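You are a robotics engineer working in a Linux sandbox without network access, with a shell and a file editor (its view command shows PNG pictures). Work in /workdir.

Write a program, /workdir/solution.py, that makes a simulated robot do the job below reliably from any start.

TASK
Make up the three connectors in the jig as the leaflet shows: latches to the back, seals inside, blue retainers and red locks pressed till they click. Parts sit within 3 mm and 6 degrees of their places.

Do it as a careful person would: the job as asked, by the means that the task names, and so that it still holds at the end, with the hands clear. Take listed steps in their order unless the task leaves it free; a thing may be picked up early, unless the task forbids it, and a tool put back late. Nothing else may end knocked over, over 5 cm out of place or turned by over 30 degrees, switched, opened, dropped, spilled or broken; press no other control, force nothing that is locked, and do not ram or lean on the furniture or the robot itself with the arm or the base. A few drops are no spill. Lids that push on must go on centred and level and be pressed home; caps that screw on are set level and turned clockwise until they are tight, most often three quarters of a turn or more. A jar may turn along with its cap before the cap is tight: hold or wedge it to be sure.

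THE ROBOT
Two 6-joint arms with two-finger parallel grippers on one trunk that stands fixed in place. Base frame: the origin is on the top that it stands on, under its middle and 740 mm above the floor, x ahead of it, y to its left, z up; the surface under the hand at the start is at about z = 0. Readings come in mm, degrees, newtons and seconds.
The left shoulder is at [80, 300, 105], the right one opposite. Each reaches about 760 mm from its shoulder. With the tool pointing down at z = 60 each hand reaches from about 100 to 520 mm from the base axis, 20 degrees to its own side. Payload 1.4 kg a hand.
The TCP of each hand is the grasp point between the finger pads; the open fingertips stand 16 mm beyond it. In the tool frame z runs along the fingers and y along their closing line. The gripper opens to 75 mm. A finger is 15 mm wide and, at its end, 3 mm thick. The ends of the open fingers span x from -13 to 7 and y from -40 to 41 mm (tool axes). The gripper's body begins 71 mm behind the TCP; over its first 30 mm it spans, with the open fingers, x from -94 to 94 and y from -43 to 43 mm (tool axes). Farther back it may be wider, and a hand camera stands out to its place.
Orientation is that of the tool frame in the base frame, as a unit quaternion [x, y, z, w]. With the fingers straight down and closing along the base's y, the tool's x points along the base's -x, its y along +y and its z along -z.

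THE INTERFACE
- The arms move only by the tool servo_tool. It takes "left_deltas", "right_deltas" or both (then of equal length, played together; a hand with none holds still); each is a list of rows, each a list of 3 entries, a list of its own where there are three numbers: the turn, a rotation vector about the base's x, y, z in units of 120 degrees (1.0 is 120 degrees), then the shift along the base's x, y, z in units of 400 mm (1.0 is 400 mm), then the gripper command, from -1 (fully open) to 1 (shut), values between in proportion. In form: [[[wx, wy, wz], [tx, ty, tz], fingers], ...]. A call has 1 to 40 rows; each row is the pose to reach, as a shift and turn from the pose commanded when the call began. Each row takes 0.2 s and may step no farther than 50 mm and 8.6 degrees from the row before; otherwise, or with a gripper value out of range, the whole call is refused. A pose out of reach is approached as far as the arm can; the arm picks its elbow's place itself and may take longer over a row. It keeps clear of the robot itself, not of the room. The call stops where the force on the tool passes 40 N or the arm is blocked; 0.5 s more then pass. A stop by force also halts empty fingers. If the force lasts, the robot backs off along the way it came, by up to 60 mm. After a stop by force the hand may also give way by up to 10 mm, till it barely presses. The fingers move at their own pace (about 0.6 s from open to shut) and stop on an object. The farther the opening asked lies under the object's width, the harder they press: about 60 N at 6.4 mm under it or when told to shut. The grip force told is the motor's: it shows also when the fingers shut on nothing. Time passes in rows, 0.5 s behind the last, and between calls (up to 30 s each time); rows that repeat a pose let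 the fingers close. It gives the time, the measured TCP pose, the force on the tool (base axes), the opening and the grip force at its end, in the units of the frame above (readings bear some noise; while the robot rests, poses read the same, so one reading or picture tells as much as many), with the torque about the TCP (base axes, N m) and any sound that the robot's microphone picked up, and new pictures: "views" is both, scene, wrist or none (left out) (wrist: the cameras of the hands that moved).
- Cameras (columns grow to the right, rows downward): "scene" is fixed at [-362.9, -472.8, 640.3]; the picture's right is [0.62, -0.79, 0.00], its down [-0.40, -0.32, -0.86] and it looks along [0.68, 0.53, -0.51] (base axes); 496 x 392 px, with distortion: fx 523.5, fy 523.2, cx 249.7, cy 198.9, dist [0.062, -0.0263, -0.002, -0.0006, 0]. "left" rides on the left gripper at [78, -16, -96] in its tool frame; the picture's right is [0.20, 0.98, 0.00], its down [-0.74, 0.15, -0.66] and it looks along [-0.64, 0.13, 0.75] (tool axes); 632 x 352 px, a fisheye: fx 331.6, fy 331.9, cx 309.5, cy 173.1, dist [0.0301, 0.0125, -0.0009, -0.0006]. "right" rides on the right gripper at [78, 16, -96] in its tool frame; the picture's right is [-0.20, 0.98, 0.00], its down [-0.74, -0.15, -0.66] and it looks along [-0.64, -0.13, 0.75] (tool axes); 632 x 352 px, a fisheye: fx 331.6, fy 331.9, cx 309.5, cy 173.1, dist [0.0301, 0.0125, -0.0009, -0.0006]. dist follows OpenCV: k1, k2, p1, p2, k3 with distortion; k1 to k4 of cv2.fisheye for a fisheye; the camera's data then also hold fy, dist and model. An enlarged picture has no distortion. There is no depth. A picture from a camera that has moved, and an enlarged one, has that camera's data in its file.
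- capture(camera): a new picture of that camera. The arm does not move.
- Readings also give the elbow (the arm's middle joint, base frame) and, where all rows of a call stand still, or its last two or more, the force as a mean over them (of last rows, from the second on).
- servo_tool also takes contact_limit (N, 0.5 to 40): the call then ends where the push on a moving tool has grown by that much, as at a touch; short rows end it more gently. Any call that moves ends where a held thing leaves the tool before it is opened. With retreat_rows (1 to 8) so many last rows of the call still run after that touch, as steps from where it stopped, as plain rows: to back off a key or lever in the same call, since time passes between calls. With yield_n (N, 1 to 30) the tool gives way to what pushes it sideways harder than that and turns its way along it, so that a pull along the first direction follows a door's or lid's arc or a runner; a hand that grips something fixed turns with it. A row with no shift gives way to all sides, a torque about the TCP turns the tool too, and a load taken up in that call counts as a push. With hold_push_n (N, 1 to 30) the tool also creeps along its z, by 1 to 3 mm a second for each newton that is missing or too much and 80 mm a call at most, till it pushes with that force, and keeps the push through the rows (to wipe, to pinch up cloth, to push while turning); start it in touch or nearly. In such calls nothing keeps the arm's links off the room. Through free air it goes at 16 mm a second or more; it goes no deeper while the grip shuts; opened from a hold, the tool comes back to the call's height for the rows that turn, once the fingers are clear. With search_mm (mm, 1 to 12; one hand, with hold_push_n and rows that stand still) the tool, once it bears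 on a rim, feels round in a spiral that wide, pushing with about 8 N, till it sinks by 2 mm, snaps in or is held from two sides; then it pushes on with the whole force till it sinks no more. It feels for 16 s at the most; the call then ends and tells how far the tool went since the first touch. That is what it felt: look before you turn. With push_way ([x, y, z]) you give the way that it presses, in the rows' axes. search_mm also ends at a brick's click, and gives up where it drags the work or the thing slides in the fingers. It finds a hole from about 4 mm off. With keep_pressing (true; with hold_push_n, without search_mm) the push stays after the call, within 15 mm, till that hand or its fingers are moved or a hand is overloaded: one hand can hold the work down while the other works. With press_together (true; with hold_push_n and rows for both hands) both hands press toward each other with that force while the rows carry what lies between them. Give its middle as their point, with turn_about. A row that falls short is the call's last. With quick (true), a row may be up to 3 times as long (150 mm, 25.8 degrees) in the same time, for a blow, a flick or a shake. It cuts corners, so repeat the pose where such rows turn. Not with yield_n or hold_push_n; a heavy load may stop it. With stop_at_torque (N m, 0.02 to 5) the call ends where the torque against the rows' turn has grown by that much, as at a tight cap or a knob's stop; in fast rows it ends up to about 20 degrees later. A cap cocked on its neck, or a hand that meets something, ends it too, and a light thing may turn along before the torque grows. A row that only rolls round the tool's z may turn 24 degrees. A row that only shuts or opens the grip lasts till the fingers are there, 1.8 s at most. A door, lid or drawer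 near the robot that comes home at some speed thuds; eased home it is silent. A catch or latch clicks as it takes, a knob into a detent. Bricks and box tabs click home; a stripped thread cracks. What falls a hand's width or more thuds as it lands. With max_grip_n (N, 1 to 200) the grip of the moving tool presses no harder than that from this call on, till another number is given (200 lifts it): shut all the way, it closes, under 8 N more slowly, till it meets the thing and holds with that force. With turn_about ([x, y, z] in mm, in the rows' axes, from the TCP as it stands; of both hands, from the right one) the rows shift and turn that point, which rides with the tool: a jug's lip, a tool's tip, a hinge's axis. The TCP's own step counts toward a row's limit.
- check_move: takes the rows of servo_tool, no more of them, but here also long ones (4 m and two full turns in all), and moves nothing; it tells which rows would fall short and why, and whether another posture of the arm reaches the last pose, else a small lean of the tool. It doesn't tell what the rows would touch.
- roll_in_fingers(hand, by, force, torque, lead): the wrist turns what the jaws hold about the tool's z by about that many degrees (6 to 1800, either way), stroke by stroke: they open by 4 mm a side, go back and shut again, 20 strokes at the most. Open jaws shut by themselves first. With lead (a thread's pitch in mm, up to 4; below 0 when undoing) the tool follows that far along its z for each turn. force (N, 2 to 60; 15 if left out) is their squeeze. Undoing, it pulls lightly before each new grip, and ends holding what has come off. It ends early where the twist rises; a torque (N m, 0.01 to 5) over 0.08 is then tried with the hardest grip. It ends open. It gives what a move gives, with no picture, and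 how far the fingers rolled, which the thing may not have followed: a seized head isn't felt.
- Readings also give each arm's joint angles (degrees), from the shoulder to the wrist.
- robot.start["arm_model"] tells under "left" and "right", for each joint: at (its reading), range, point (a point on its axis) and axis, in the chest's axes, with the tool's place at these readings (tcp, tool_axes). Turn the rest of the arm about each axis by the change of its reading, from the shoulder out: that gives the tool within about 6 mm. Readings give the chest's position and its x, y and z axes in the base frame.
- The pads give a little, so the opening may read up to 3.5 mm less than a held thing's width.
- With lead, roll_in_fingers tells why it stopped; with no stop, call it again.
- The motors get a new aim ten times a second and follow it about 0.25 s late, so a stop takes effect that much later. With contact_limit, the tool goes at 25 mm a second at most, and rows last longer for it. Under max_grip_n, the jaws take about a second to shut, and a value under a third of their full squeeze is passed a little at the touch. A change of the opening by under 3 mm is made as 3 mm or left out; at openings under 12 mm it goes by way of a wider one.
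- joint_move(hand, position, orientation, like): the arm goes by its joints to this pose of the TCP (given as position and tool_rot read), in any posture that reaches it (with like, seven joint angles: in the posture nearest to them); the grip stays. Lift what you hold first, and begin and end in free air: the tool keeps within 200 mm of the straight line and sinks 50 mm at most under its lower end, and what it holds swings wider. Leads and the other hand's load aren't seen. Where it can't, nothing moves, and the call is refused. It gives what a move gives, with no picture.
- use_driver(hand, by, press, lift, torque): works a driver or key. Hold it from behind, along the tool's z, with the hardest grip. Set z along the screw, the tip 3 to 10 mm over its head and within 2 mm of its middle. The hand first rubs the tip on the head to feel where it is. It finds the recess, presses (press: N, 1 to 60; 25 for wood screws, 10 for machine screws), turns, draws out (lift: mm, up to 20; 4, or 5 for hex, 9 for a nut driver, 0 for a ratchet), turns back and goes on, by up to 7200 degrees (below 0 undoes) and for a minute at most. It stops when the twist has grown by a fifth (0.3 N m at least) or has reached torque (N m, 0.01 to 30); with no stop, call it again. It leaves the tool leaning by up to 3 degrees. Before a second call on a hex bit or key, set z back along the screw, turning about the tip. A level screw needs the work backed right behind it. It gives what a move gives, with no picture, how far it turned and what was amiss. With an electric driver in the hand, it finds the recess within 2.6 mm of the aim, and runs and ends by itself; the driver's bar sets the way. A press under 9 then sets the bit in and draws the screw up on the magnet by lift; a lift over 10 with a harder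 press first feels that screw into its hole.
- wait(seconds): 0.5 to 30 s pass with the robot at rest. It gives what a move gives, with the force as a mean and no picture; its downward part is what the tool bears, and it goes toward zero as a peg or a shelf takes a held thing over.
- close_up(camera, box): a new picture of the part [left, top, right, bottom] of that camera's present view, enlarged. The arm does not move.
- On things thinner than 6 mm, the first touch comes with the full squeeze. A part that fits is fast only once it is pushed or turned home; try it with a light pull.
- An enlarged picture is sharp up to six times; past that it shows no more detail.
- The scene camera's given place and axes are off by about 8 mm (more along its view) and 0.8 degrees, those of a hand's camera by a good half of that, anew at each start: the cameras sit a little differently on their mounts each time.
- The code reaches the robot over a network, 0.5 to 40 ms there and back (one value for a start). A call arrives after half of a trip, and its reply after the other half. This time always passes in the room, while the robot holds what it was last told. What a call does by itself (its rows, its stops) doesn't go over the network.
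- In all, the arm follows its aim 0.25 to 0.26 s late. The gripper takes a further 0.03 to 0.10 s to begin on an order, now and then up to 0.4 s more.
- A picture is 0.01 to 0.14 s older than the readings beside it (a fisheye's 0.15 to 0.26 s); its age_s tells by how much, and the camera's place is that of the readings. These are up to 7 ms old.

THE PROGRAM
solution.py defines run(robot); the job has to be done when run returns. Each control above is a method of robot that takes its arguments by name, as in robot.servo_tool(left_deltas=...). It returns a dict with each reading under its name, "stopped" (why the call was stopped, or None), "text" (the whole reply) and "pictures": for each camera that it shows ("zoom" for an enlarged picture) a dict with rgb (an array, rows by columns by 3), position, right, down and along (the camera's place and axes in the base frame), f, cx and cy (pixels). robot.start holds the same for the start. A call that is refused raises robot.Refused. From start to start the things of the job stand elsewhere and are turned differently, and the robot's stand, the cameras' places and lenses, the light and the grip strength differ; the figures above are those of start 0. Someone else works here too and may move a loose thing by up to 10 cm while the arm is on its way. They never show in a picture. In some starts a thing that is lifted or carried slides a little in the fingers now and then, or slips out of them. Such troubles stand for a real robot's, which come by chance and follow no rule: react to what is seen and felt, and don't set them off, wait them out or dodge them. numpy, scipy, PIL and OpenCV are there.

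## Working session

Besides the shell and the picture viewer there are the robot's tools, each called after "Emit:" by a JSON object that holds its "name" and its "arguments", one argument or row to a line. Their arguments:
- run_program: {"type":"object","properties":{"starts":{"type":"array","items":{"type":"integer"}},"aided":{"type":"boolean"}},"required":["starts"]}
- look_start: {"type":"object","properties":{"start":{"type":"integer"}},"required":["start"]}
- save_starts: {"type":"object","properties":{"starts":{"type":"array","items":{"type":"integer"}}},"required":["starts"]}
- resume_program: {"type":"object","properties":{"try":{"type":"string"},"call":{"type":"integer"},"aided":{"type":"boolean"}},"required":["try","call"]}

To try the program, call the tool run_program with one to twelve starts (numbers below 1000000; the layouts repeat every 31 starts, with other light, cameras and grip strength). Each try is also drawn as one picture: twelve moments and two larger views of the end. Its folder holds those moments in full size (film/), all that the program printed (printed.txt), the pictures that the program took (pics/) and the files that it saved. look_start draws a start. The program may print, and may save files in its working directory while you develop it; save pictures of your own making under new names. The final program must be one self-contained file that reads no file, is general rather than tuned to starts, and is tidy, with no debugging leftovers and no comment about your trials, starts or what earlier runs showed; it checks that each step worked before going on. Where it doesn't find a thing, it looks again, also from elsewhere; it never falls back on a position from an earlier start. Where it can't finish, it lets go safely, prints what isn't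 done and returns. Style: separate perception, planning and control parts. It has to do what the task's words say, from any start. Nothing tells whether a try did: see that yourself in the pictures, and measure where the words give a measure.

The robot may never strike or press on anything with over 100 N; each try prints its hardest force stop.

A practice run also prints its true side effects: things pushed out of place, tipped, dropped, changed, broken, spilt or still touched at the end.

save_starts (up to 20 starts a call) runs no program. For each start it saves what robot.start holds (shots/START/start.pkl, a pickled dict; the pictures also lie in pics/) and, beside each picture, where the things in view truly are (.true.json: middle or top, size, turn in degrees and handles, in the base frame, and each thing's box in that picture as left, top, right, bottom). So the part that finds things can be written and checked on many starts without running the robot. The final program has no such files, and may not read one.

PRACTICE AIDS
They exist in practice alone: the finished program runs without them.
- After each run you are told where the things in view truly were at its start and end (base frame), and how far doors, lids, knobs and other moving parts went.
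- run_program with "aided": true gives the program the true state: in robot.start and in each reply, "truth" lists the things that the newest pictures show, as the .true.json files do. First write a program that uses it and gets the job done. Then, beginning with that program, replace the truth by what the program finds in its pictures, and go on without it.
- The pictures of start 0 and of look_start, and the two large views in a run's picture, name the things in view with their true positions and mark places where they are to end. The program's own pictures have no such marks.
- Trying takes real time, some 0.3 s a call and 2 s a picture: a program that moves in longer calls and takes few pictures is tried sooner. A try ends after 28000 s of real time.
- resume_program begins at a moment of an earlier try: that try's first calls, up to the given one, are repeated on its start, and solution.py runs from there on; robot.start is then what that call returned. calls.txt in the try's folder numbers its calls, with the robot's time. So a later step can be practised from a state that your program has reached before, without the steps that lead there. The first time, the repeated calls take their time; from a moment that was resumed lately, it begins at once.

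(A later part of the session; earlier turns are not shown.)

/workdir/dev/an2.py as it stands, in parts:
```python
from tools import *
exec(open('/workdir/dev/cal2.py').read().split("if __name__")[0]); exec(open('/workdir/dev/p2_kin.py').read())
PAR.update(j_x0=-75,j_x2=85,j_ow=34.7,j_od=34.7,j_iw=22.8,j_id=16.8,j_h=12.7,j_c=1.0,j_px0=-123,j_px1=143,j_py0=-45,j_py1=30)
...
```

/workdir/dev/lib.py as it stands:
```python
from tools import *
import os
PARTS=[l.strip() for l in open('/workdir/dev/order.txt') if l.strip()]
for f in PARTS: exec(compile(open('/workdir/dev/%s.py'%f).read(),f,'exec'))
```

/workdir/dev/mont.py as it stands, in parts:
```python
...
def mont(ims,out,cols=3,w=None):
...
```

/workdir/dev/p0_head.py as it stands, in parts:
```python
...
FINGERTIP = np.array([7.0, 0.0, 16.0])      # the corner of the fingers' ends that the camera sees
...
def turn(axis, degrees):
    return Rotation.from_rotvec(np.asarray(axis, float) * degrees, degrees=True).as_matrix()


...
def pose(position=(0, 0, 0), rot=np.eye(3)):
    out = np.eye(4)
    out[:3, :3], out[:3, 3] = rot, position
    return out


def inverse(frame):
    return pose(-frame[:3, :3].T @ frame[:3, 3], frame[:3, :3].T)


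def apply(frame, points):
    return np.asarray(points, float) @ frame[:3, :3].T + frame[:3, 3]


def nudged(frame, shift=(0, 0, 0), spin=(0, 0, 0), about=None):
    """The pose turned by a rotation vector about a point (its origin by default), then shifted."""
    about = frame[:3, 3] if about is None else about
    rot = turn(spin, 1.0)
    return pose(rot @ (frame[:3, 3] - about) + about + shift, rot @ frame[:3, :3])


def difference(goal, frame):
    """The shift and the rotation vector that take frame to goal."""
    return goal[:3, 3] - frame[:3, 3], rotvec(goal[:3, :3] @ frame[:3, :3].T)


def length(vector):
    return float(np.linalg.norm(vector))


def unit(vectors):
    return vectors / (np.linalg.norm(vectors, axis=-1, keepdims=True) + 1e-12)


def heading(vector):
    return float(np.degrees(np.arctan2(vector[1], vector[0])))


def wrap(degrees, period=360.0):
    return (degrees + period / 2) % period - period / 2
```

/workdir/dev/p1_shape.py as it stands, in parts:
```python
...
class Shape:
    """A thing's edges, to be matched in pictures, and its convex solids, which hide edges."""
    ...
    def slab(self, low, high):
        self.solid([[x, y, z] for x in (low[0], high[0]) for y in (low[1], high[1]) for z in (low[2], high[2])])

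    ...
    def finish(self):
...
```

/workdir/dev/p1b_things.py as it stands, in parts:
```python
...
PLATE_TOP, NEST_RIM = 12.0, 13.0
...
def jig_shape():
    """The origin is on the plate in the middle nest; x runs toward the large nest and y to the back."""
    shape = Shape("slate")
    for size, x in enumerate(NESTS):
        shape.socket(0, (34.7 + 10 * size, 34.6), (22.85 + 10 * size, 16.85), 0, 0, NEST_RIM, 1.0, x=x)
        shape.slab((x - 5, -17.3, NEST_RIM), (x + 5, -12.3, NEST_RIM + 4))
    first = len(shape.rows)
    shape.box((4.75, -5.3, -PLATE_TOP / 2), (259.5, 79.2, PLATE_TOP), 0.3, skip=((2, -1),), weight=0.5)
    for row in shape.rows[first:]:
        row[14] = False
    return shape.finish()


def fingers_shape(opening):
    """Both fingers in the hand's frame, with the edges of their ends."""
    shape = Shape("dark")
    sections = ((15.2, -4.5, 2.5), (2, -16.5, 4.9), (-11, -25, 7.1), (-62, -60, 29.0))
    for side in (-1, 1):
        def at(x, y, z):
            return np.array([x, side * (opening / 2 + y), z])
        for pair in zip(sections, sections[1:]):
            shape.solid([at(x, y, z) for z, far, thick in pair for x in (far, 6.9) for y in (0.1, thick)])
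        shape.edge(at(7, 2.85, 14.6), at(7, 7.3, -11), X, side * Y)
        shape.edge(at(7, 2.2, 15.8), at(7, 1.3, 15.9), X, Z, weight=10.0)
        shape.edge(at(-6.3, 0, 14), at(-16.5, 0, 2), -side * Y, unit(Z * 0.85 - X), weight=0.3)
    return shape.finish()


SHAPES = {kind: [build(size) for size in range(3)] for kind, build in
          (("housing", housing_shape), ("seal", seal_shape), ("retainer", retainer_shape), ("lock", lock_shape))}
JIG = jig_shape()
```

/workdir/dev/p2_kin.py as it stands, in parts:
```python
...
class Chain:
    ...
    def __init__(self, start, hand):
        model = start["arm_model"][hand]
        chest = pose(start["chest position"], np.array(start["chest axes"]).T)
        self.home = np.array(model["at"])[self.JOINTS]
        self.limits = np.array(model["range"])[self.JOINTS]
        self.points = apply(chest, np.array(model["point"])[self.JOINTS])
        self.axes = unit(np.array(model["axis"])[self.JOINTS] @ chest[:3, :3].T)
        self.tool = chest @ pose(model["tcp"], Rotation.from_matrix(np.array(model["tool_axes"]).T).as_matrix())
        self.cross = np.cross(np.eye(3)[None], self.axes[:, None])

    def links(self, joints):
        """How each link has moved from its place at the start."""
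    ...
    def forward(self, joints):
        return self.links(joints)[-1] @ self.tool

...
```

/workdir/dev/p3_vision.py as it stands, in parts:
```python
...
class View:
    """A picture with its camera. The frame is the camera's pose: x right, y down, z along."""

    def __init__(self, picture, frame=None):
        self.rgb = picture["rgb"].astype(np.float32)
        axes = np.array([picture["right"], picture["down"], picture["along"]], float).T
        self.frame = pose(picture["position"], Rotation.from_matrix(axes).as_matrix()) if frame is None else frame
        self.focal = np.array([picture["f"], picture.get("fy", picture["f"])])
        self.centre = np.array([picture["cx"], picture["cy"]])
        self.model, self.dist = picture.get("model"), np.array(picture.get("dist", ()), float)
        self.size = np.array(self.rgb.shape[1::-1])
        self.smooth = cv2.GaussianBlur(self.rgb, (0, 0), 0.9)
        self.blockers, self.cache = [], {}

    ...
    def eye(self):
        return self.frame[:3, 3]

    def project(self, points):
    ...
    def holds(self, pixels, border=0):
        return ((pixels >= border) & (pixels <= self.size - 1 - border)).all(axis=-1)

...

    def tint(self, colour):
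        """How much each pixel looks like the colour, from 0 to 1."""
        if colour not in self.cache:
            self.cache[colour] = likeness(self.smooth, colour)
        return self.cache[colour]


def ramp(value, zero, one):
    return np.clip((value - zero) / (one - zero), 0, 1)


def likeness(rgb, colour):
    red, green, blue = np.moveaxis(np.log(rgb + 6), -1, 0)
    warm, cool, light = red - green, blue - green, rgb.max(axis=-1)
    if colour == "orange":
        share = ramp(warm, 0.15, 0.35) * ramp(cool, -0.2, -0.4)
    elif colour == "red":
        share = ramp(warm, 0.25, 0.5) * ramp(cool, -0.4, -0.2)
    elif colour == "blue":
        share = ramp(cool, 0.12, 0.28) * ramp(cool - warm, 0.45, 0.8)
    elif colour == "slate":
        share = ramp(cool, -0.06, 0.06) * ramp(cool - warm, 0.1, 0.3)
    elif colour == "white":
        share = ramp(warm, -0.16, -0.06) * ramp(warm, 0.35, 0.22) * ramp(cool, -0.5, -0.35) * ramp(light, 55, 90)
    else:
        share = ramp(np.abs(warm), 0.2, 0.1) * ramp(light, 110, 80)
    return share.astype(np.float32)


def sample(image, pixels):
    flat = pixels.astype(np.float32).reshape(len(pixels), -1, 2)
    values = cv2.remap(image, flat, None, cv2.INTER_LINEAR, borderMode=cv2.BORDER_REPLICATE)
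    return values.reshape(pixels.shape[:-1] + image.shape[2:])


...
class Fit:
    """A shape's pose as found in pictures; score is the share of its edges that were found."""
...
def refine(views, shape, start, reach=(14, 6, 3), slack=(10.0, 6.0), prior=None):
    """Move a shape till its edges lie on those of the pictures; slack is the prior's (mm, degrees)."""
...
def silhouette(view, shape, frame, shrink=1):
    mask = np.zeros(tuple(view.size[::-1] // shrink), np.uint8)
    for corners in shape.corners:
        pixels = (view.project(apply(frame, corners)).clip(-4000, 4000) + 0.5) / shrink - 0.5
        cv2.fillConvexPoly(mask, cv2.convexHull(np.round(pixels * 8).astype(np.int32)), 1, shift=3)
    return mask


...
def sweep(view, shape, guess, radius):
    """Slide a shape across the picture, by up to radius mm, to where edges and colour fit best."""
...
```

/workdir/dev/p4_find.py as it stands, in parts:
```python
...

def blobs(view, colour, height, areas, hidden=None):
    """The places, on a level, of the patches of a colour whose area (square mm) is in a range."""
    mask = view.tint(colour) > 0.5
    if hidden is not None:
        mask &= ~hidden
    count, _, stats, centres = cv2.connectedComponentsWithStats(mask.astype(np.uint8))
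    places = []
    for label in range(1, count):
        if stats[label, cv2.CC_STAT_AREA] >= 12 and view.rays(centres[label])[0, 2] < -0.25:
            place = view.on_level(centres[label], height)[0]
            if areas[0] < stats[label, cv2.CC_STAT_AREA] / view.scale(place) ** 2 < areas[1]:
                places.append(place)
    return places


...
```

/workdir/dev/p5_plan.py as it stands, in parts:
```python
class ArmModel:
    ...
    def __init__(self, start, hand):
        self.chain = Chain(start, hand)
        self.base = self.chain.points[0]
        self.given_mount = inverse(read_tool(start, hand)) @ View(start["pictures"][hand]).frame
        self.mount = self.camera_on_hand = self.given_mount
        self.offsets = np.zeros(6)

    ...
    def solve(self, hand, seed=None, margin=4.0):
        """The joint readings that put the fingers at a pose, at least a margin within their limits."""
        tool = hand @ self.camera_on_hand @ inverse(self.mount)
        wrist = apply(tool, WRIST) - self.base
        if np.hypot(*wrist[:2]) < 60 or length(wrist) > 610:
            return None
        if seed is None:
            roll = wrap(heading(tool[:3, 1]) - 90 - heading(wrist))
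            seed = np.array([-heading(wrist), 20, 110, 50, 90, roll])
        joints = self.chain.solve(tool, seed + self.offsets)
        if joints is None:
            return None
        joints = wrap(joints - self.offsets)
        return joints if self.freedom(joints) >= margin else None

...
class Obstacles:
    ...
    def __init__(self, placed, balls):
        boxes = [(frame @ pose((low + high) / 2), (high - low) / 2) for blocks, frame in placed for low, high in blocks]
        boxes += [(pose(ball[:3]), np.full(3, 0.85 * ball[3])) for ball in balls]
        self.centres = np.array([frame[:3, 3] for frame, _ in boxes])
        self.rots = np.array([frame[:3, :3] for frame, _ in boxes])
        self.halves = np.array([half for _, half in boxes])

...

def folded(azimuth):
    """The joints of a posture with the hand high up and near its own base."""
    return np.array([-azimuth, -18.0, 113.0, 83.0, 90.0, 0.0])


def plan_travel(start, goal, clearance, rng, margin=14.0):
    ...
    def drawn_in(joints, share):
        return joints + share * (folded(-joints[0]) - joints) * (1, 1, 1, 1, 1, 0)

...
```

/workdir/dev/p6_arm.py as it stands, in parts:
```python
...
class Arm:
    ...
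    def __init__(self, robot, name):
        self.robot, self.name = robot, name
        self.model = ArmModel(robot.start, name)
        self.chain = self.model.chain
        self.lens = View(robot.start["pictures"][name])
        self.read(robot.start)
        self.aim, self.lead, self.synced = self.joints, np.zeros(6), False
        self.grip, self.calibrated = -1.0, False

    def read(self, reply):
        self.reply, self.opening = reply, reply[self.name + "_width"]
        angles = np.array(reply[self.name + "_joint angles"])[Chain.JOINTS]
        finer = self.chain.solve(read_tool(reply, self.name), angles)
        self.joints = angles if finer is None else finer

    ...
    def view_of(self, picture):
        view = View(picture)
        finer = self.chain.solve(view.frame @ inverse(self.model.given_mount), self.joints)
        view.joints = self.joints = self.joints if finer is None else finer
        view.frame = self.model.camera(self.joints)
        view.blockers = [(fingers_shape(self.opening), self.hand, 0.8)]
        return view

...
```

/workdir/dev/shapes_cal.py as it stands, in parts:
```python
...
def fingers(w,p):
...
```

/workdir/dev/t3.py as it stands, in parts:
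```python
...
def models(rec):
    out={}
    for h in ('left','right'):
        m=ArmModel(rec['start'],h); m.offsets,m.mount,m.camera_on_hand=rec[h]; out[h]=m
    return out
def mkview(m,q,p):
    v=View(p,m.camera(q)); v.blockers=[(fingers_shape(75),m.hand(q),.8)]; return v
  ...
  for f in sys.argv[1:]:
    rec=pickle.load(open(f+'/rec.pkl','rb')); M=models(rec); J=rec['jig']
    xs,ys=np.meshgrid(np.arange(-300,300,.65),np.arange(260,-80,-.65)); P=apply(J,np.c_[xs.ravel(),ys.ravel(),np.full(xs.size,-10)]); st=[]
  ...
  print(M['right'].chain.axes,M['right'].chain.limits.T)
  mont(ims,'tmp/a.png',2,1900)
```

```bash
cd /workdir && python - <<'E'
s=open('dev/p3_vision.py').read()
s=s.replace("""    def __init__(self, picture, frame=None):
        self.rgb = picture["rgb"].astype(np.float32)
""","""    def __init__(self, picture, frame=None, gains=1.0):
        self.rgb = np.minimum(picture["rgb"] * gains, 255).astype(np.float32)
""")
s=s.replace("""    elif colour == "white":""","""    elif colour == "green":
        share = ramp(warm, -0.08, -0.16) * ramp(cool, 0.03, -0.04)
    elif colour == "white":""")
s=s.replace("""    def tint(self, colour):""","""    def covered(self, grow):
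        \"\"\"The pixels that show the blockers, and so many more around them.\"\"\"
        mask = sum(silhouette(self, shape, frame) for shape, frame, _ in self.blockers)
        return cv2.dilate(mask, np.ones((2 * grow + 1,) * 2, np.uint8)) > 0

    def tint(self, colour):""")
s=s.replace("""        pixels = (view.project(apply(frame, corners)).clip(-4000, 4000) + 0.5) / shrink - 0.5
""","""        pixels = (view.project(apply(frame, corners)).clip(-4000, 4000) + 0.5) / shrink - 0.5
""")
open('dev/p3_vision.py','w').write(s)
s=open('dev/p1b_things.py').read()
s=s.replace("""        row[14] = False
    return shape.finish()
""","""        row[14] = False
    shape.slab((-148, -12, -PLATE_TOP), (158, 12, -3))
    shape.slab((21, 68, -PLATE_TOP), (168, 100, 3 - PLATE_TOP))
    for x in (45, 95, 145):
        shape.slab((x - 11, 77, -PLATE_TOP), (x + 11, 91, 14 - PLATE_TOP))
    shape.finish().middle = np.array([5.0, 0.0, 5.0])
    return shape


def leaflet_shape():
    \"\"\"A board that leans back. The origin is under the middle of its lower edge; z runs up its face.\"\"\"
    shape = Shape("white")
    for x, z in product(np.arange(-210, 210, 70), np.arange(0, 306, 51)):
        shape.slab((x, 0, z), (x + 70, 6, z + 51))
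    return shape.finish()
""")
s=s.replace("JIG = jig_shape()\n","JIG, LEAFLET = jig_shape(), leaflet_shape()\nLEAFLET_LEAN = 30.0\n")
s=s.replace("""    sections = ((15.2, -4.5, 2.5), (2, -16.5, 4.9), (-11, -25, 7.1), (-62, -60, 29.0))""","""    sections = ((15.2, -4.5, 2.5), (2, -16.5, 4.9), (-11, -25, 7.1), (-36, -42, 18.5), (-62, -80, 29.0))""")
open('dev/p1b_things.py','w').write(s)
s=open('dev/p2_kin.py').read()
s=s.replace("""        self.cross = np""","""        self.mirror = -np.sign(self.axes[0, 2])
        self.cross = np""")
open('dev/p2_kin.py','w').write(s)
s=open('dev/p5_plan.py').read()
s=s.replace("seed = np.array([-heading(wrist), 20, 110, 50, 90, roll])","seed = np.array([-heading(wrist) * self.chain.mirror, 20, 110, 50, 90, roll * self.chain.mirror])")
s=s.replace('''def folded(azimuth):
    """The joints of a posture with the hand high up and near its own base."""
    return np.array([-azimuth, -18.0, 113.0, 83.0, 90.0, 0.0])''','''def folded(swing):
    """The joints of a posture with the hand high up and near its own base."""
    return np.array([swing, -18.0, 113.0, 83.0, 90.0, 0.0])''').replace("folded(-joints[0])","folded(joints[0])")
open('dev/p5_plan.py','w').write(s)
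s=open('dev/p6_arm.py').read()
s=s.replace("self.grip, self.calibrated = -1.0, False","self.grip, self.gains, self.calibrated = -1.0, 1.0, False").replace("view = View(picture)\n","view = View(picture, gains=self.gains)\n")
open('dev/p6_arm.py','w').write(s)
s=open('dev/p4_find.py').read()
s=s.replace('''def blobs(''','''def colour_gains(view, fingers):
    """The gains that give the fingers their known grey, and so take out a camera's colour cast."""
    inside = cv2.erode(silhouette(view, fingers.shape, fingers.frame), np.ones((9, 9), np.uint8)) > 0
    gains = np.exp((0.0, 0.0, -0.07) - np.median(np.log(view.smooth + 6)[inside] - np.log(view.smooth[inside][:, 1:2] + 6), axis=0))
    return gains / gains.min()


def blobs(''')
s+='''

def table_map(views, points):
    """For each point on the table: 1 if a view shows bare table there, -1 if all show else, 0 if none sees it."""
    bare, seen = np.zeros(points.shape[:2], bool), np.zeros(points.shape[:2], bool)
    for view in views:
        pixels = view.project(points.reshape(-1, 3)).reshape(*points.shape[:2], 2)
        shown = view.holds(pixels) & (sample(view.covered(4).astype(np.float32), pixels) == 0) & (pixels[..., 1] < 0.84 * view.size[1])
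        bare |= shown & (sample(view.tint("green"), pixels) > 0.5)
        seen |= shown
    return (2.0 * bare - seen).astype(np.float32)


def find_leaflet(views, jig, cell=3.0):
    """The leaflet behind the jig: a straight edge of its width, with bare table before and beside it."""
    template = np.zeros((int(90 / cell), int(450 / cell)), np.float32)
    front, side = int(12 / cell), int(15 / cell)
    template[:front] = 1.0
    template[front:3 * front, :side] = template[front:3 * front, -side:] = 4.0
    template[front:, side:-side] = -0.4
    template[front:2 * front, side:-side] = -1.0
    xs, ys = np.meshgrid(np.arange(-450, 450, cell), np.arange(40, 480, cell))
    grid = np.stack([xs, ys, 0 * xs], axis=-1)
    level = pose((*jig[:2, 3], 0), jig[:3, :3])
    wide = np.stack(np.meshgrid(np.arange(-660, 660, cell), np.arange(-660, 660, cell), [0.0]), axis=-1)[:, :, 0]
    chart, fits = table_map(views, apply(level, wide)), []
    for yaw in np.arange(-45, 45.1, 1.0):
        turned = sample(chart, (grid @ turn(Z, yaw).T + 660)[..., :2] / cell)
        scores = cv2.matchTemplate(turned, template, cv2.TM_CCORR) / np.abs(template).sum()
        row, column = np.unravel_index(scores.argmax(), scores.shape)
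        foot = grid[row + front, column + template.shape[1] // 2]
        fits.append(Fit(LEAFLET, level @ pose(rot=turn(Z, yaw)) @ pose(foot, turn(X, -LEAFLET_LEAN)), scores.max()))
    return best(fits)[0]


def resting(shape, rot, place):
    """The pose of a shape that touches the table, turned so, with its middle over a place."""
    frame = pose(rot=rot)
    return pose((*(place - apply(frame, shape.middle))[:2], -apply(frame, shape.points)[:, 2].min()), rot)


def identify(view, kind, place, radius, sizes=range(3), leaning=False):
    """The part of a kind that lies about a place: on its usual face, or else in any attitude."""
    usual = turn(X, 90 if kind == "lock" else 0)
    attitudes = [usual]
    if leaning:
        attitudes = [turn(turn(Z, way) @ X, tilt) @ usual for tilt in (15, 35) for way in range(0, 360, 45)]
        attitudes += [turn(axis, angle) @ usual for axis, angle in ((X, 0), (X, 90), (X, -90), (X, 180), (Y, 90), (Y, -90))]
    rough = [sweep(view, SHAPES[kind][size], resting(SHAPES[kind][size], turn(Z, yaw) @ rot, place), radius)
             for size in sizes for rot in attitudes
             for yaw in range(0, 360 if kind in ("housing", "lock") else 180, 15 if leaning else 10)]
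    fits = []
    for size in sizes:
        for fit in best((fit for fit in rough if fit.shape is SHAPES[kind][size]), 8 if leaning else 3):
            middle = apply(fit.frame, fit.shape.middle)
            prior = resting(fit.shape, fit.frame[:3, :3], middle)
            slack = ((10, 10, 5), 10) if leaning else ((10, 10, 1.5), (1, 1, 10))
            fits.append(refine([view], fit.shape, fit.frame, (10, 6, 4, 3), slack, prior))
    return best(fits)[0]
'''
open('dev/p4_find.py','w').write(s)
E
cat > dev/t5.py <<'E'
from t3 import *
ims=[]
for f in sys.argv[1:]:
    rec=pickle.load(open(f+'/rec.pkl','rb')); M=models(rec); J=rec['jig']
    vs=[mkview(M[h],q,p) for h,q,p in rec['survey'] if h=='left']; t0=time.time(); L=find_leaflet(vs,J); t=rec['truth']['leaflet']
    lv=pose((*L.frame[:2,3],0),turn(Z,heading(L.frame[:3,0])))
    print(L.score,apply(inverse(lv),t['centre']),t['yaw']-heading(lv[:3,0]),time.time()-t0)
    for v in vs[2:5]:
        im=v.rgb[:,:,::-1].astype(np.uint8).copy()
        for sh,fr in ((LEAFLET,L.frame),(JIG,J),v.blockers[0][:2]):
            cv2.drawContours(im,cv2.findContours(silhouette(v,sh,fr),cv2.RETR_LIST,1)[0],-1,(255,0,255),1)
        ims.append(im[::-1,::-1])
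    for n,q,p,tr in rec['zooms']:
        v=mkview(M['left'],q,p); v.blockers.append((JIG,J,.5)); t=tr[0] if tr else rec['truth'][n]; kind=n.split()[-1]; t0=time.time()
        r=identify(v,kind,np.array(t['centre'])+[5,-4,0],18); 
        print('%-26s %d %.2f sup %3.0f'%(n,SHAPES[kind].index(r.shape),r.score,r.support),apply(r.frame,r.shape.middle)-t['centre'],'%.0f'%wrap(heading(r.frame[:3,0])-t['yaw'],90),'d %.0f %.1fs'%(length(v.eye-t['centre']),time.time()-t0))
mont(ims,'tmp/a.png',3,1900)
E
python dev/t5.py runs/012_start0 runs/012_start7
```

```text
0.8716699 [ -7.45  91.01 133.  ] 0.3347222972634256 0.4785933494567871
small retainer             0 1.00 sup 102 [ 4.67 -4.94  1.84] -0 d 340 0.5s
large retainer             2 1.00 sup 135 [ 7.39 -7.1   2.68] 0 d 462 0.5s
large latch lock           2 0.99 sup  50 [ 7.25 -8.38 -0.74] -0 d 517 0.4s
small connector housing    0 0.83 sup 290 [ 7.61 -5.32  0.67] -1 d 264 1.3s
medium wire seal           1 0.99 sup  98 [ 7.84 -4.71 -0.33] -0 d 372 0.4s
medium latch lock          1 1.00 sup  44 [ 8.09 -5.11 -0.89] 1 d 415 0.4s
medium retainer            1 1.00 sup  85 [ 6.79 -4.46 -0.41] 0 d 427 0.4s
small latch lock           0 1.00 sup  68 [ 6.51 -2.36 -2.79] -0 d 325 0.4s
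large wire seal            2 0.99 sup 125 [ 6.46 -1.67 -1.01] -0 d 254 0.4s
small wire seal            0 0.99 sup  84 [ 6.32 -1.42 -2.28] -0 d 280 0.5s
large connector housing    2 0.92 sup 392 [ 4.41 -0.82  0.75] 0 d 271 1.5s
0.83528215 [  9.69  91.53 133.  ] -0.6083865903483314 0.47898221015930176
medium retainer            1 0.99 sup 119 [5.98 5.31 1.53] 0 d 269 0.5s
large retainer             2 1.00 sup 153 [ 9.    8.2  -1.15] 1 d 400 0.5s
large latch lock           2 0.99 sup  66 [ 6.01  5.14 -0.64] 1 d 257 0.4s
small retainer             0 0.99 sup 107 [6.31 7.79 0.88] 0 d 304 0.5s
small latch lock           0 0.97 sup  69 [ 7.2   8.29 -2.29] 1 d 335 0.4s
medium latch lock          1 0.97 sup  62 [ 4.79  7.78 -0.49] 0 d 259 0.4s
large connector housing    2 0.89 sup 336 [2.81 9.49 0.86] 0 d 346 1.2s
medium connector housing   1 0.87 sup 284 [2.24 7.72 0.34] 1 d 348 1.1s
small connector housing    0 0.80 sup 193 [ 2.53 10.29 -0.02] 1 d 377 1.0s
medium wire seal           1 0.99 sup  82 [ 2.34 11.81 -0.68] -0 d 439 0.4s
large wire seal            2 0.99 sup 117 [2.25 8.89 1.16] 1 d 328 0.4s
```

View /workdir/tmp/a.png

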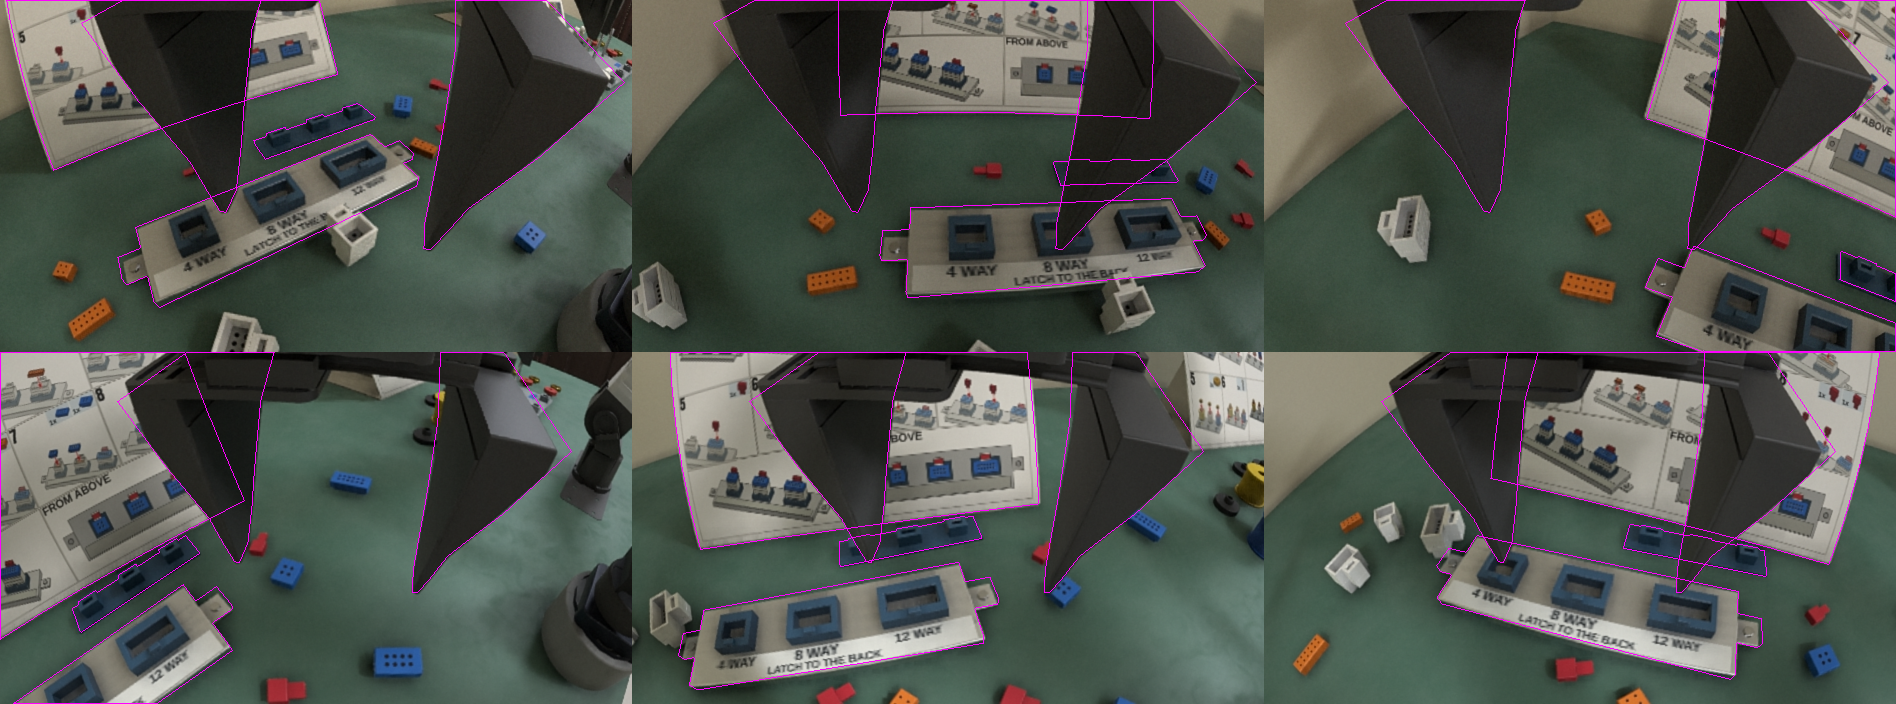

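```bash
cd /workdir && cat > dev/t6.py <<'E'
from t3 import *
def study(m,S,J):
    c=m.chain; P0=c.points.copy(); T0=c.tool.copy()
    def res(x,use):
        x=x*use; c.points=P0.copy(); c.tool=T0.copy()
        for k,j in ((17,2),(18,3)):
            d=unit(P0[j]-P0[j-1])*x[k]; c.points[j:]+=d; c.tool[:3,3]+=d
        A=nudged(m.camera_on_hand,x[6:9],x[9:12],FINGERTIP); F=pose((*(J[:2,3]+x[12:14]),12+x[16]),turn(x[19:21]@np.eye(3)[:2],1)@turn(Z,heading(J[:3,0])+x[14])); o=[]
        for q,s in S:
            s=s.copy(); s[:3,3]*=1+x[15]/100
            L=c.links(q+x[:6]); g=np.zeros(6)
            if use[21]:
                ax=np.einsum('jab,jb->ja',L[:,:3,:3],c.axes); pt=np.einsum('jab,jb->ja',L[:,:3,:3],c.points)+L[:,:3,3]
                for k,p,w in [(1,(c.points[1]+c.points[2])/2,1.3),(2,(c.points[2]+c.points[3])/2,1.0),(3,c.points[4],.45),(4,c.points[5],.4),(5,c.points[5]-Z*40,.7)]:
                    g[:k+1]+=(np.cross((apply(L[k],p)-pt[:k+1])/1000,[0,0,-9.8*w])*ax[:k+1]).sum(1)
            dq=x[:6]+g*np.r_[0,x[21],x[21],x[22],x[22],0]
            o.append(np.concatenate(difference(c.forward(q+dq)@A@s,F))*(1,1,1,2.5,2.5,2.5))
        c.points=P0;c.tool=T0
        return np.array(o)
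    sp=np.r_[[3]*6,[3]*3,[.6]*3,40,40,10,3,5,5,5,1,1,.3,1]
    for name,ex in (('base',[]),('scale',[15]),('z',[16]),('scale+z',[15,16]),('links',[17,18]),('tilt',[19,20]),('flex',[21,22]),('all',range(15,23))):
        use=np.zeros(23); use[:15]=1; use[list(ex)]=1
        f=least_squares(lambda x:np.r_[res(x,use).ravel()/.6,x/sp],np.zeros(23)); print('%-8s'%name,'%.3f'%res(f.x,use).std(),res(f.x,use).std(0),f.x[6:9],f.x[list(ex)])
for f in sys.argv[1:]:
    rec=pickle.load(open(f+'/rec.pkl','rb')); M=models(rec)
    for h in ('left','right')[:1 if len(sys.argv)>3 else 2]: study(M[h],[(c[1],c[3]) for c in rec['cal'] if c[0]==h],rec['jig']); print()
E
python dev/t6.py runs/012_start0 runs/012_start7
```

```text
base     0.519 [0.48 0.52 0.56 0.26 0.52 0.55] [-0.88 -0.41 -1.12] []
scale    0.518 [0.48 0.52 0.56 0.26 0.52 0.55] [-1.1  -0.36 -0.83] [-0.2]
z        0.512 [0.43 0.53 0.56 0.26 0.52 0.55] [-0.89 -0.41 -1.16] [1.48]
scale+z  0.512 [0.42 0.54 0.55 0.26 0.52 0.55] [-1.09 -0.36 -0.9 ] [-0.18  1.47]
links    0.472 [0.38 0.44 0.46 0.26 0.52 0.55] [-0.98 -0.39 -0.42] [ 2.74 -1.15]
tilt     0.427 [0.49 0.42 0.37 0.35 0.42 0.49] [-1.   -0.28 -2.04] [-0.05  0.52]
flex     0.492 [0.36 0.5  0.49 0.32 0.54 0.54] [-0.97 -0.44 -0.94] [0.06 0.23]
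all      0.380 [0.43 0.37 0.25 0.26 0.44 0.48] [-1.67 -0.1  -0.62] [-0.52 -0.14  2.21 -1.7  -0.18  0.42 -0.01  0.  ]

base     0.499 [0.49 0.55 0.66 0.34 0.49 0.35] [-0.73 -0.62 -1.15] []
scale    0.499 [0.49 0.56 0.66 0.34 0.49 0.35] [-0.7  -0.61 -1.21] [0.03]
z        0.482 [0.48 0.53 0.61 0.35 0.49 0.35] [-0.67 -0.55 -0.22] [-3.64]
scale+z  0.480 [0.47 0.54 0.6  0.34 0.49 0.35] [-0.29 -0.53 -0.87] [ 0.33 -3.99]
links    0.465 [0.55 0.4  0.58 0.35 0.48 0.35] [-0.75 -0.68 -1.45] [ 0.97 -1.95]
tilt     0.425 [0.49 0.5  0.5  0.31 0.37 0.34] [-0.47 -0.77  0.92] [0.85 0.07]
flex     0.445 [0.58 0.38 0.54 0.28 0.41 0.39] [-0.83 -0.77  0.13] [0.09 0.46]
all      0.393 [0.52 0.37 0.42 0.29 0.35 0.38] [-0.09 -0.92 -0.43] [ 0.45 -0.01 -0.83 -0.49  0.61  0.17  0.08  0.41]

base     0.489 [0.56 0.48 0.47 0.44 0.46 0.43] [-0.87 -0.17 -2.09] []
scale    0.489 [0.56 0.49 0.47 0.44 0.46 0.43] [-0.96 -0.15 -1.94] [-0.08]
z        0.487 [0.52 0.5  0.48 0.44 0.46 0.43] [-0.87 -0.12 -2.31] [0.91]
scale+z  0.487 [0.52 0.5  0.47 0.44 0.46 0.43] [-0.95 -0.1  -2.17] [-0.07  0.91]
links    0.475 [0.52 0.49 0.44 0.43 0.46 0.43] [-0.82 -0.09 -1.19] [ 2.01 -0.07]
tilt     0.429 [0.51 0.45 0.54 0.23 0.34 0.42] [-0.78 -0.48 -1.01] [ 0.4  -0.28]
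flex     0.417 [0.41 0.46 0.38 0.3  0.43 0.43] [-0.9   0.03 -2.92] [0.14 0.47]
all      0.366 [0.37 0.39 0.43 0.21 0.33 0.42] [-0.52 -0.31 -1.73] [ 0.28 -0.77  0.43  0.07  0.32 -0.31  0.11  0.44]

base     0.567 [0.67 0.73 0.49 0.44 0.45 0.52] [-0.11  0.18  0.21] []
scale    0.563 [0.68 0.75 0.41 0.44 0.44 0.53] [-0.29  0.29  0.41] [-0.2]
z        0.537 [0.71 0.6  0.38 0.48 0.41 0.54] [0.08 0.03 1.67] [-4.15]
scale+z  0.536 [0.71 0.61 0.36 0.48 0.41 0.55] [-0.01  0.09  1.69] [-0.08 -3.96]
links    0.543 [0.62 0.62 0.5  0.44 0.47 0.53] [-0.35  0.41  0.18] [ 1.02 -1.82]
tilt     0.472 [0.58 0.56 0.31 0.36 0.48 0.46] [-0.03 -0.26  2.02] [0.47 0.86]
flex     0.473 [0.57 0.56 0.19 0.35 0.52 0.51] [ 0.09  0.29 -1.18] [ 0.05 -0.46]
all      0.400 [0.44 0.34 0.17 0.32 0.57 0.44] [ 0.6   0.01 -0.01] [ 0.77 -0.26  1.1  -1.17  0.13  0.71  0.06  0.08]
```

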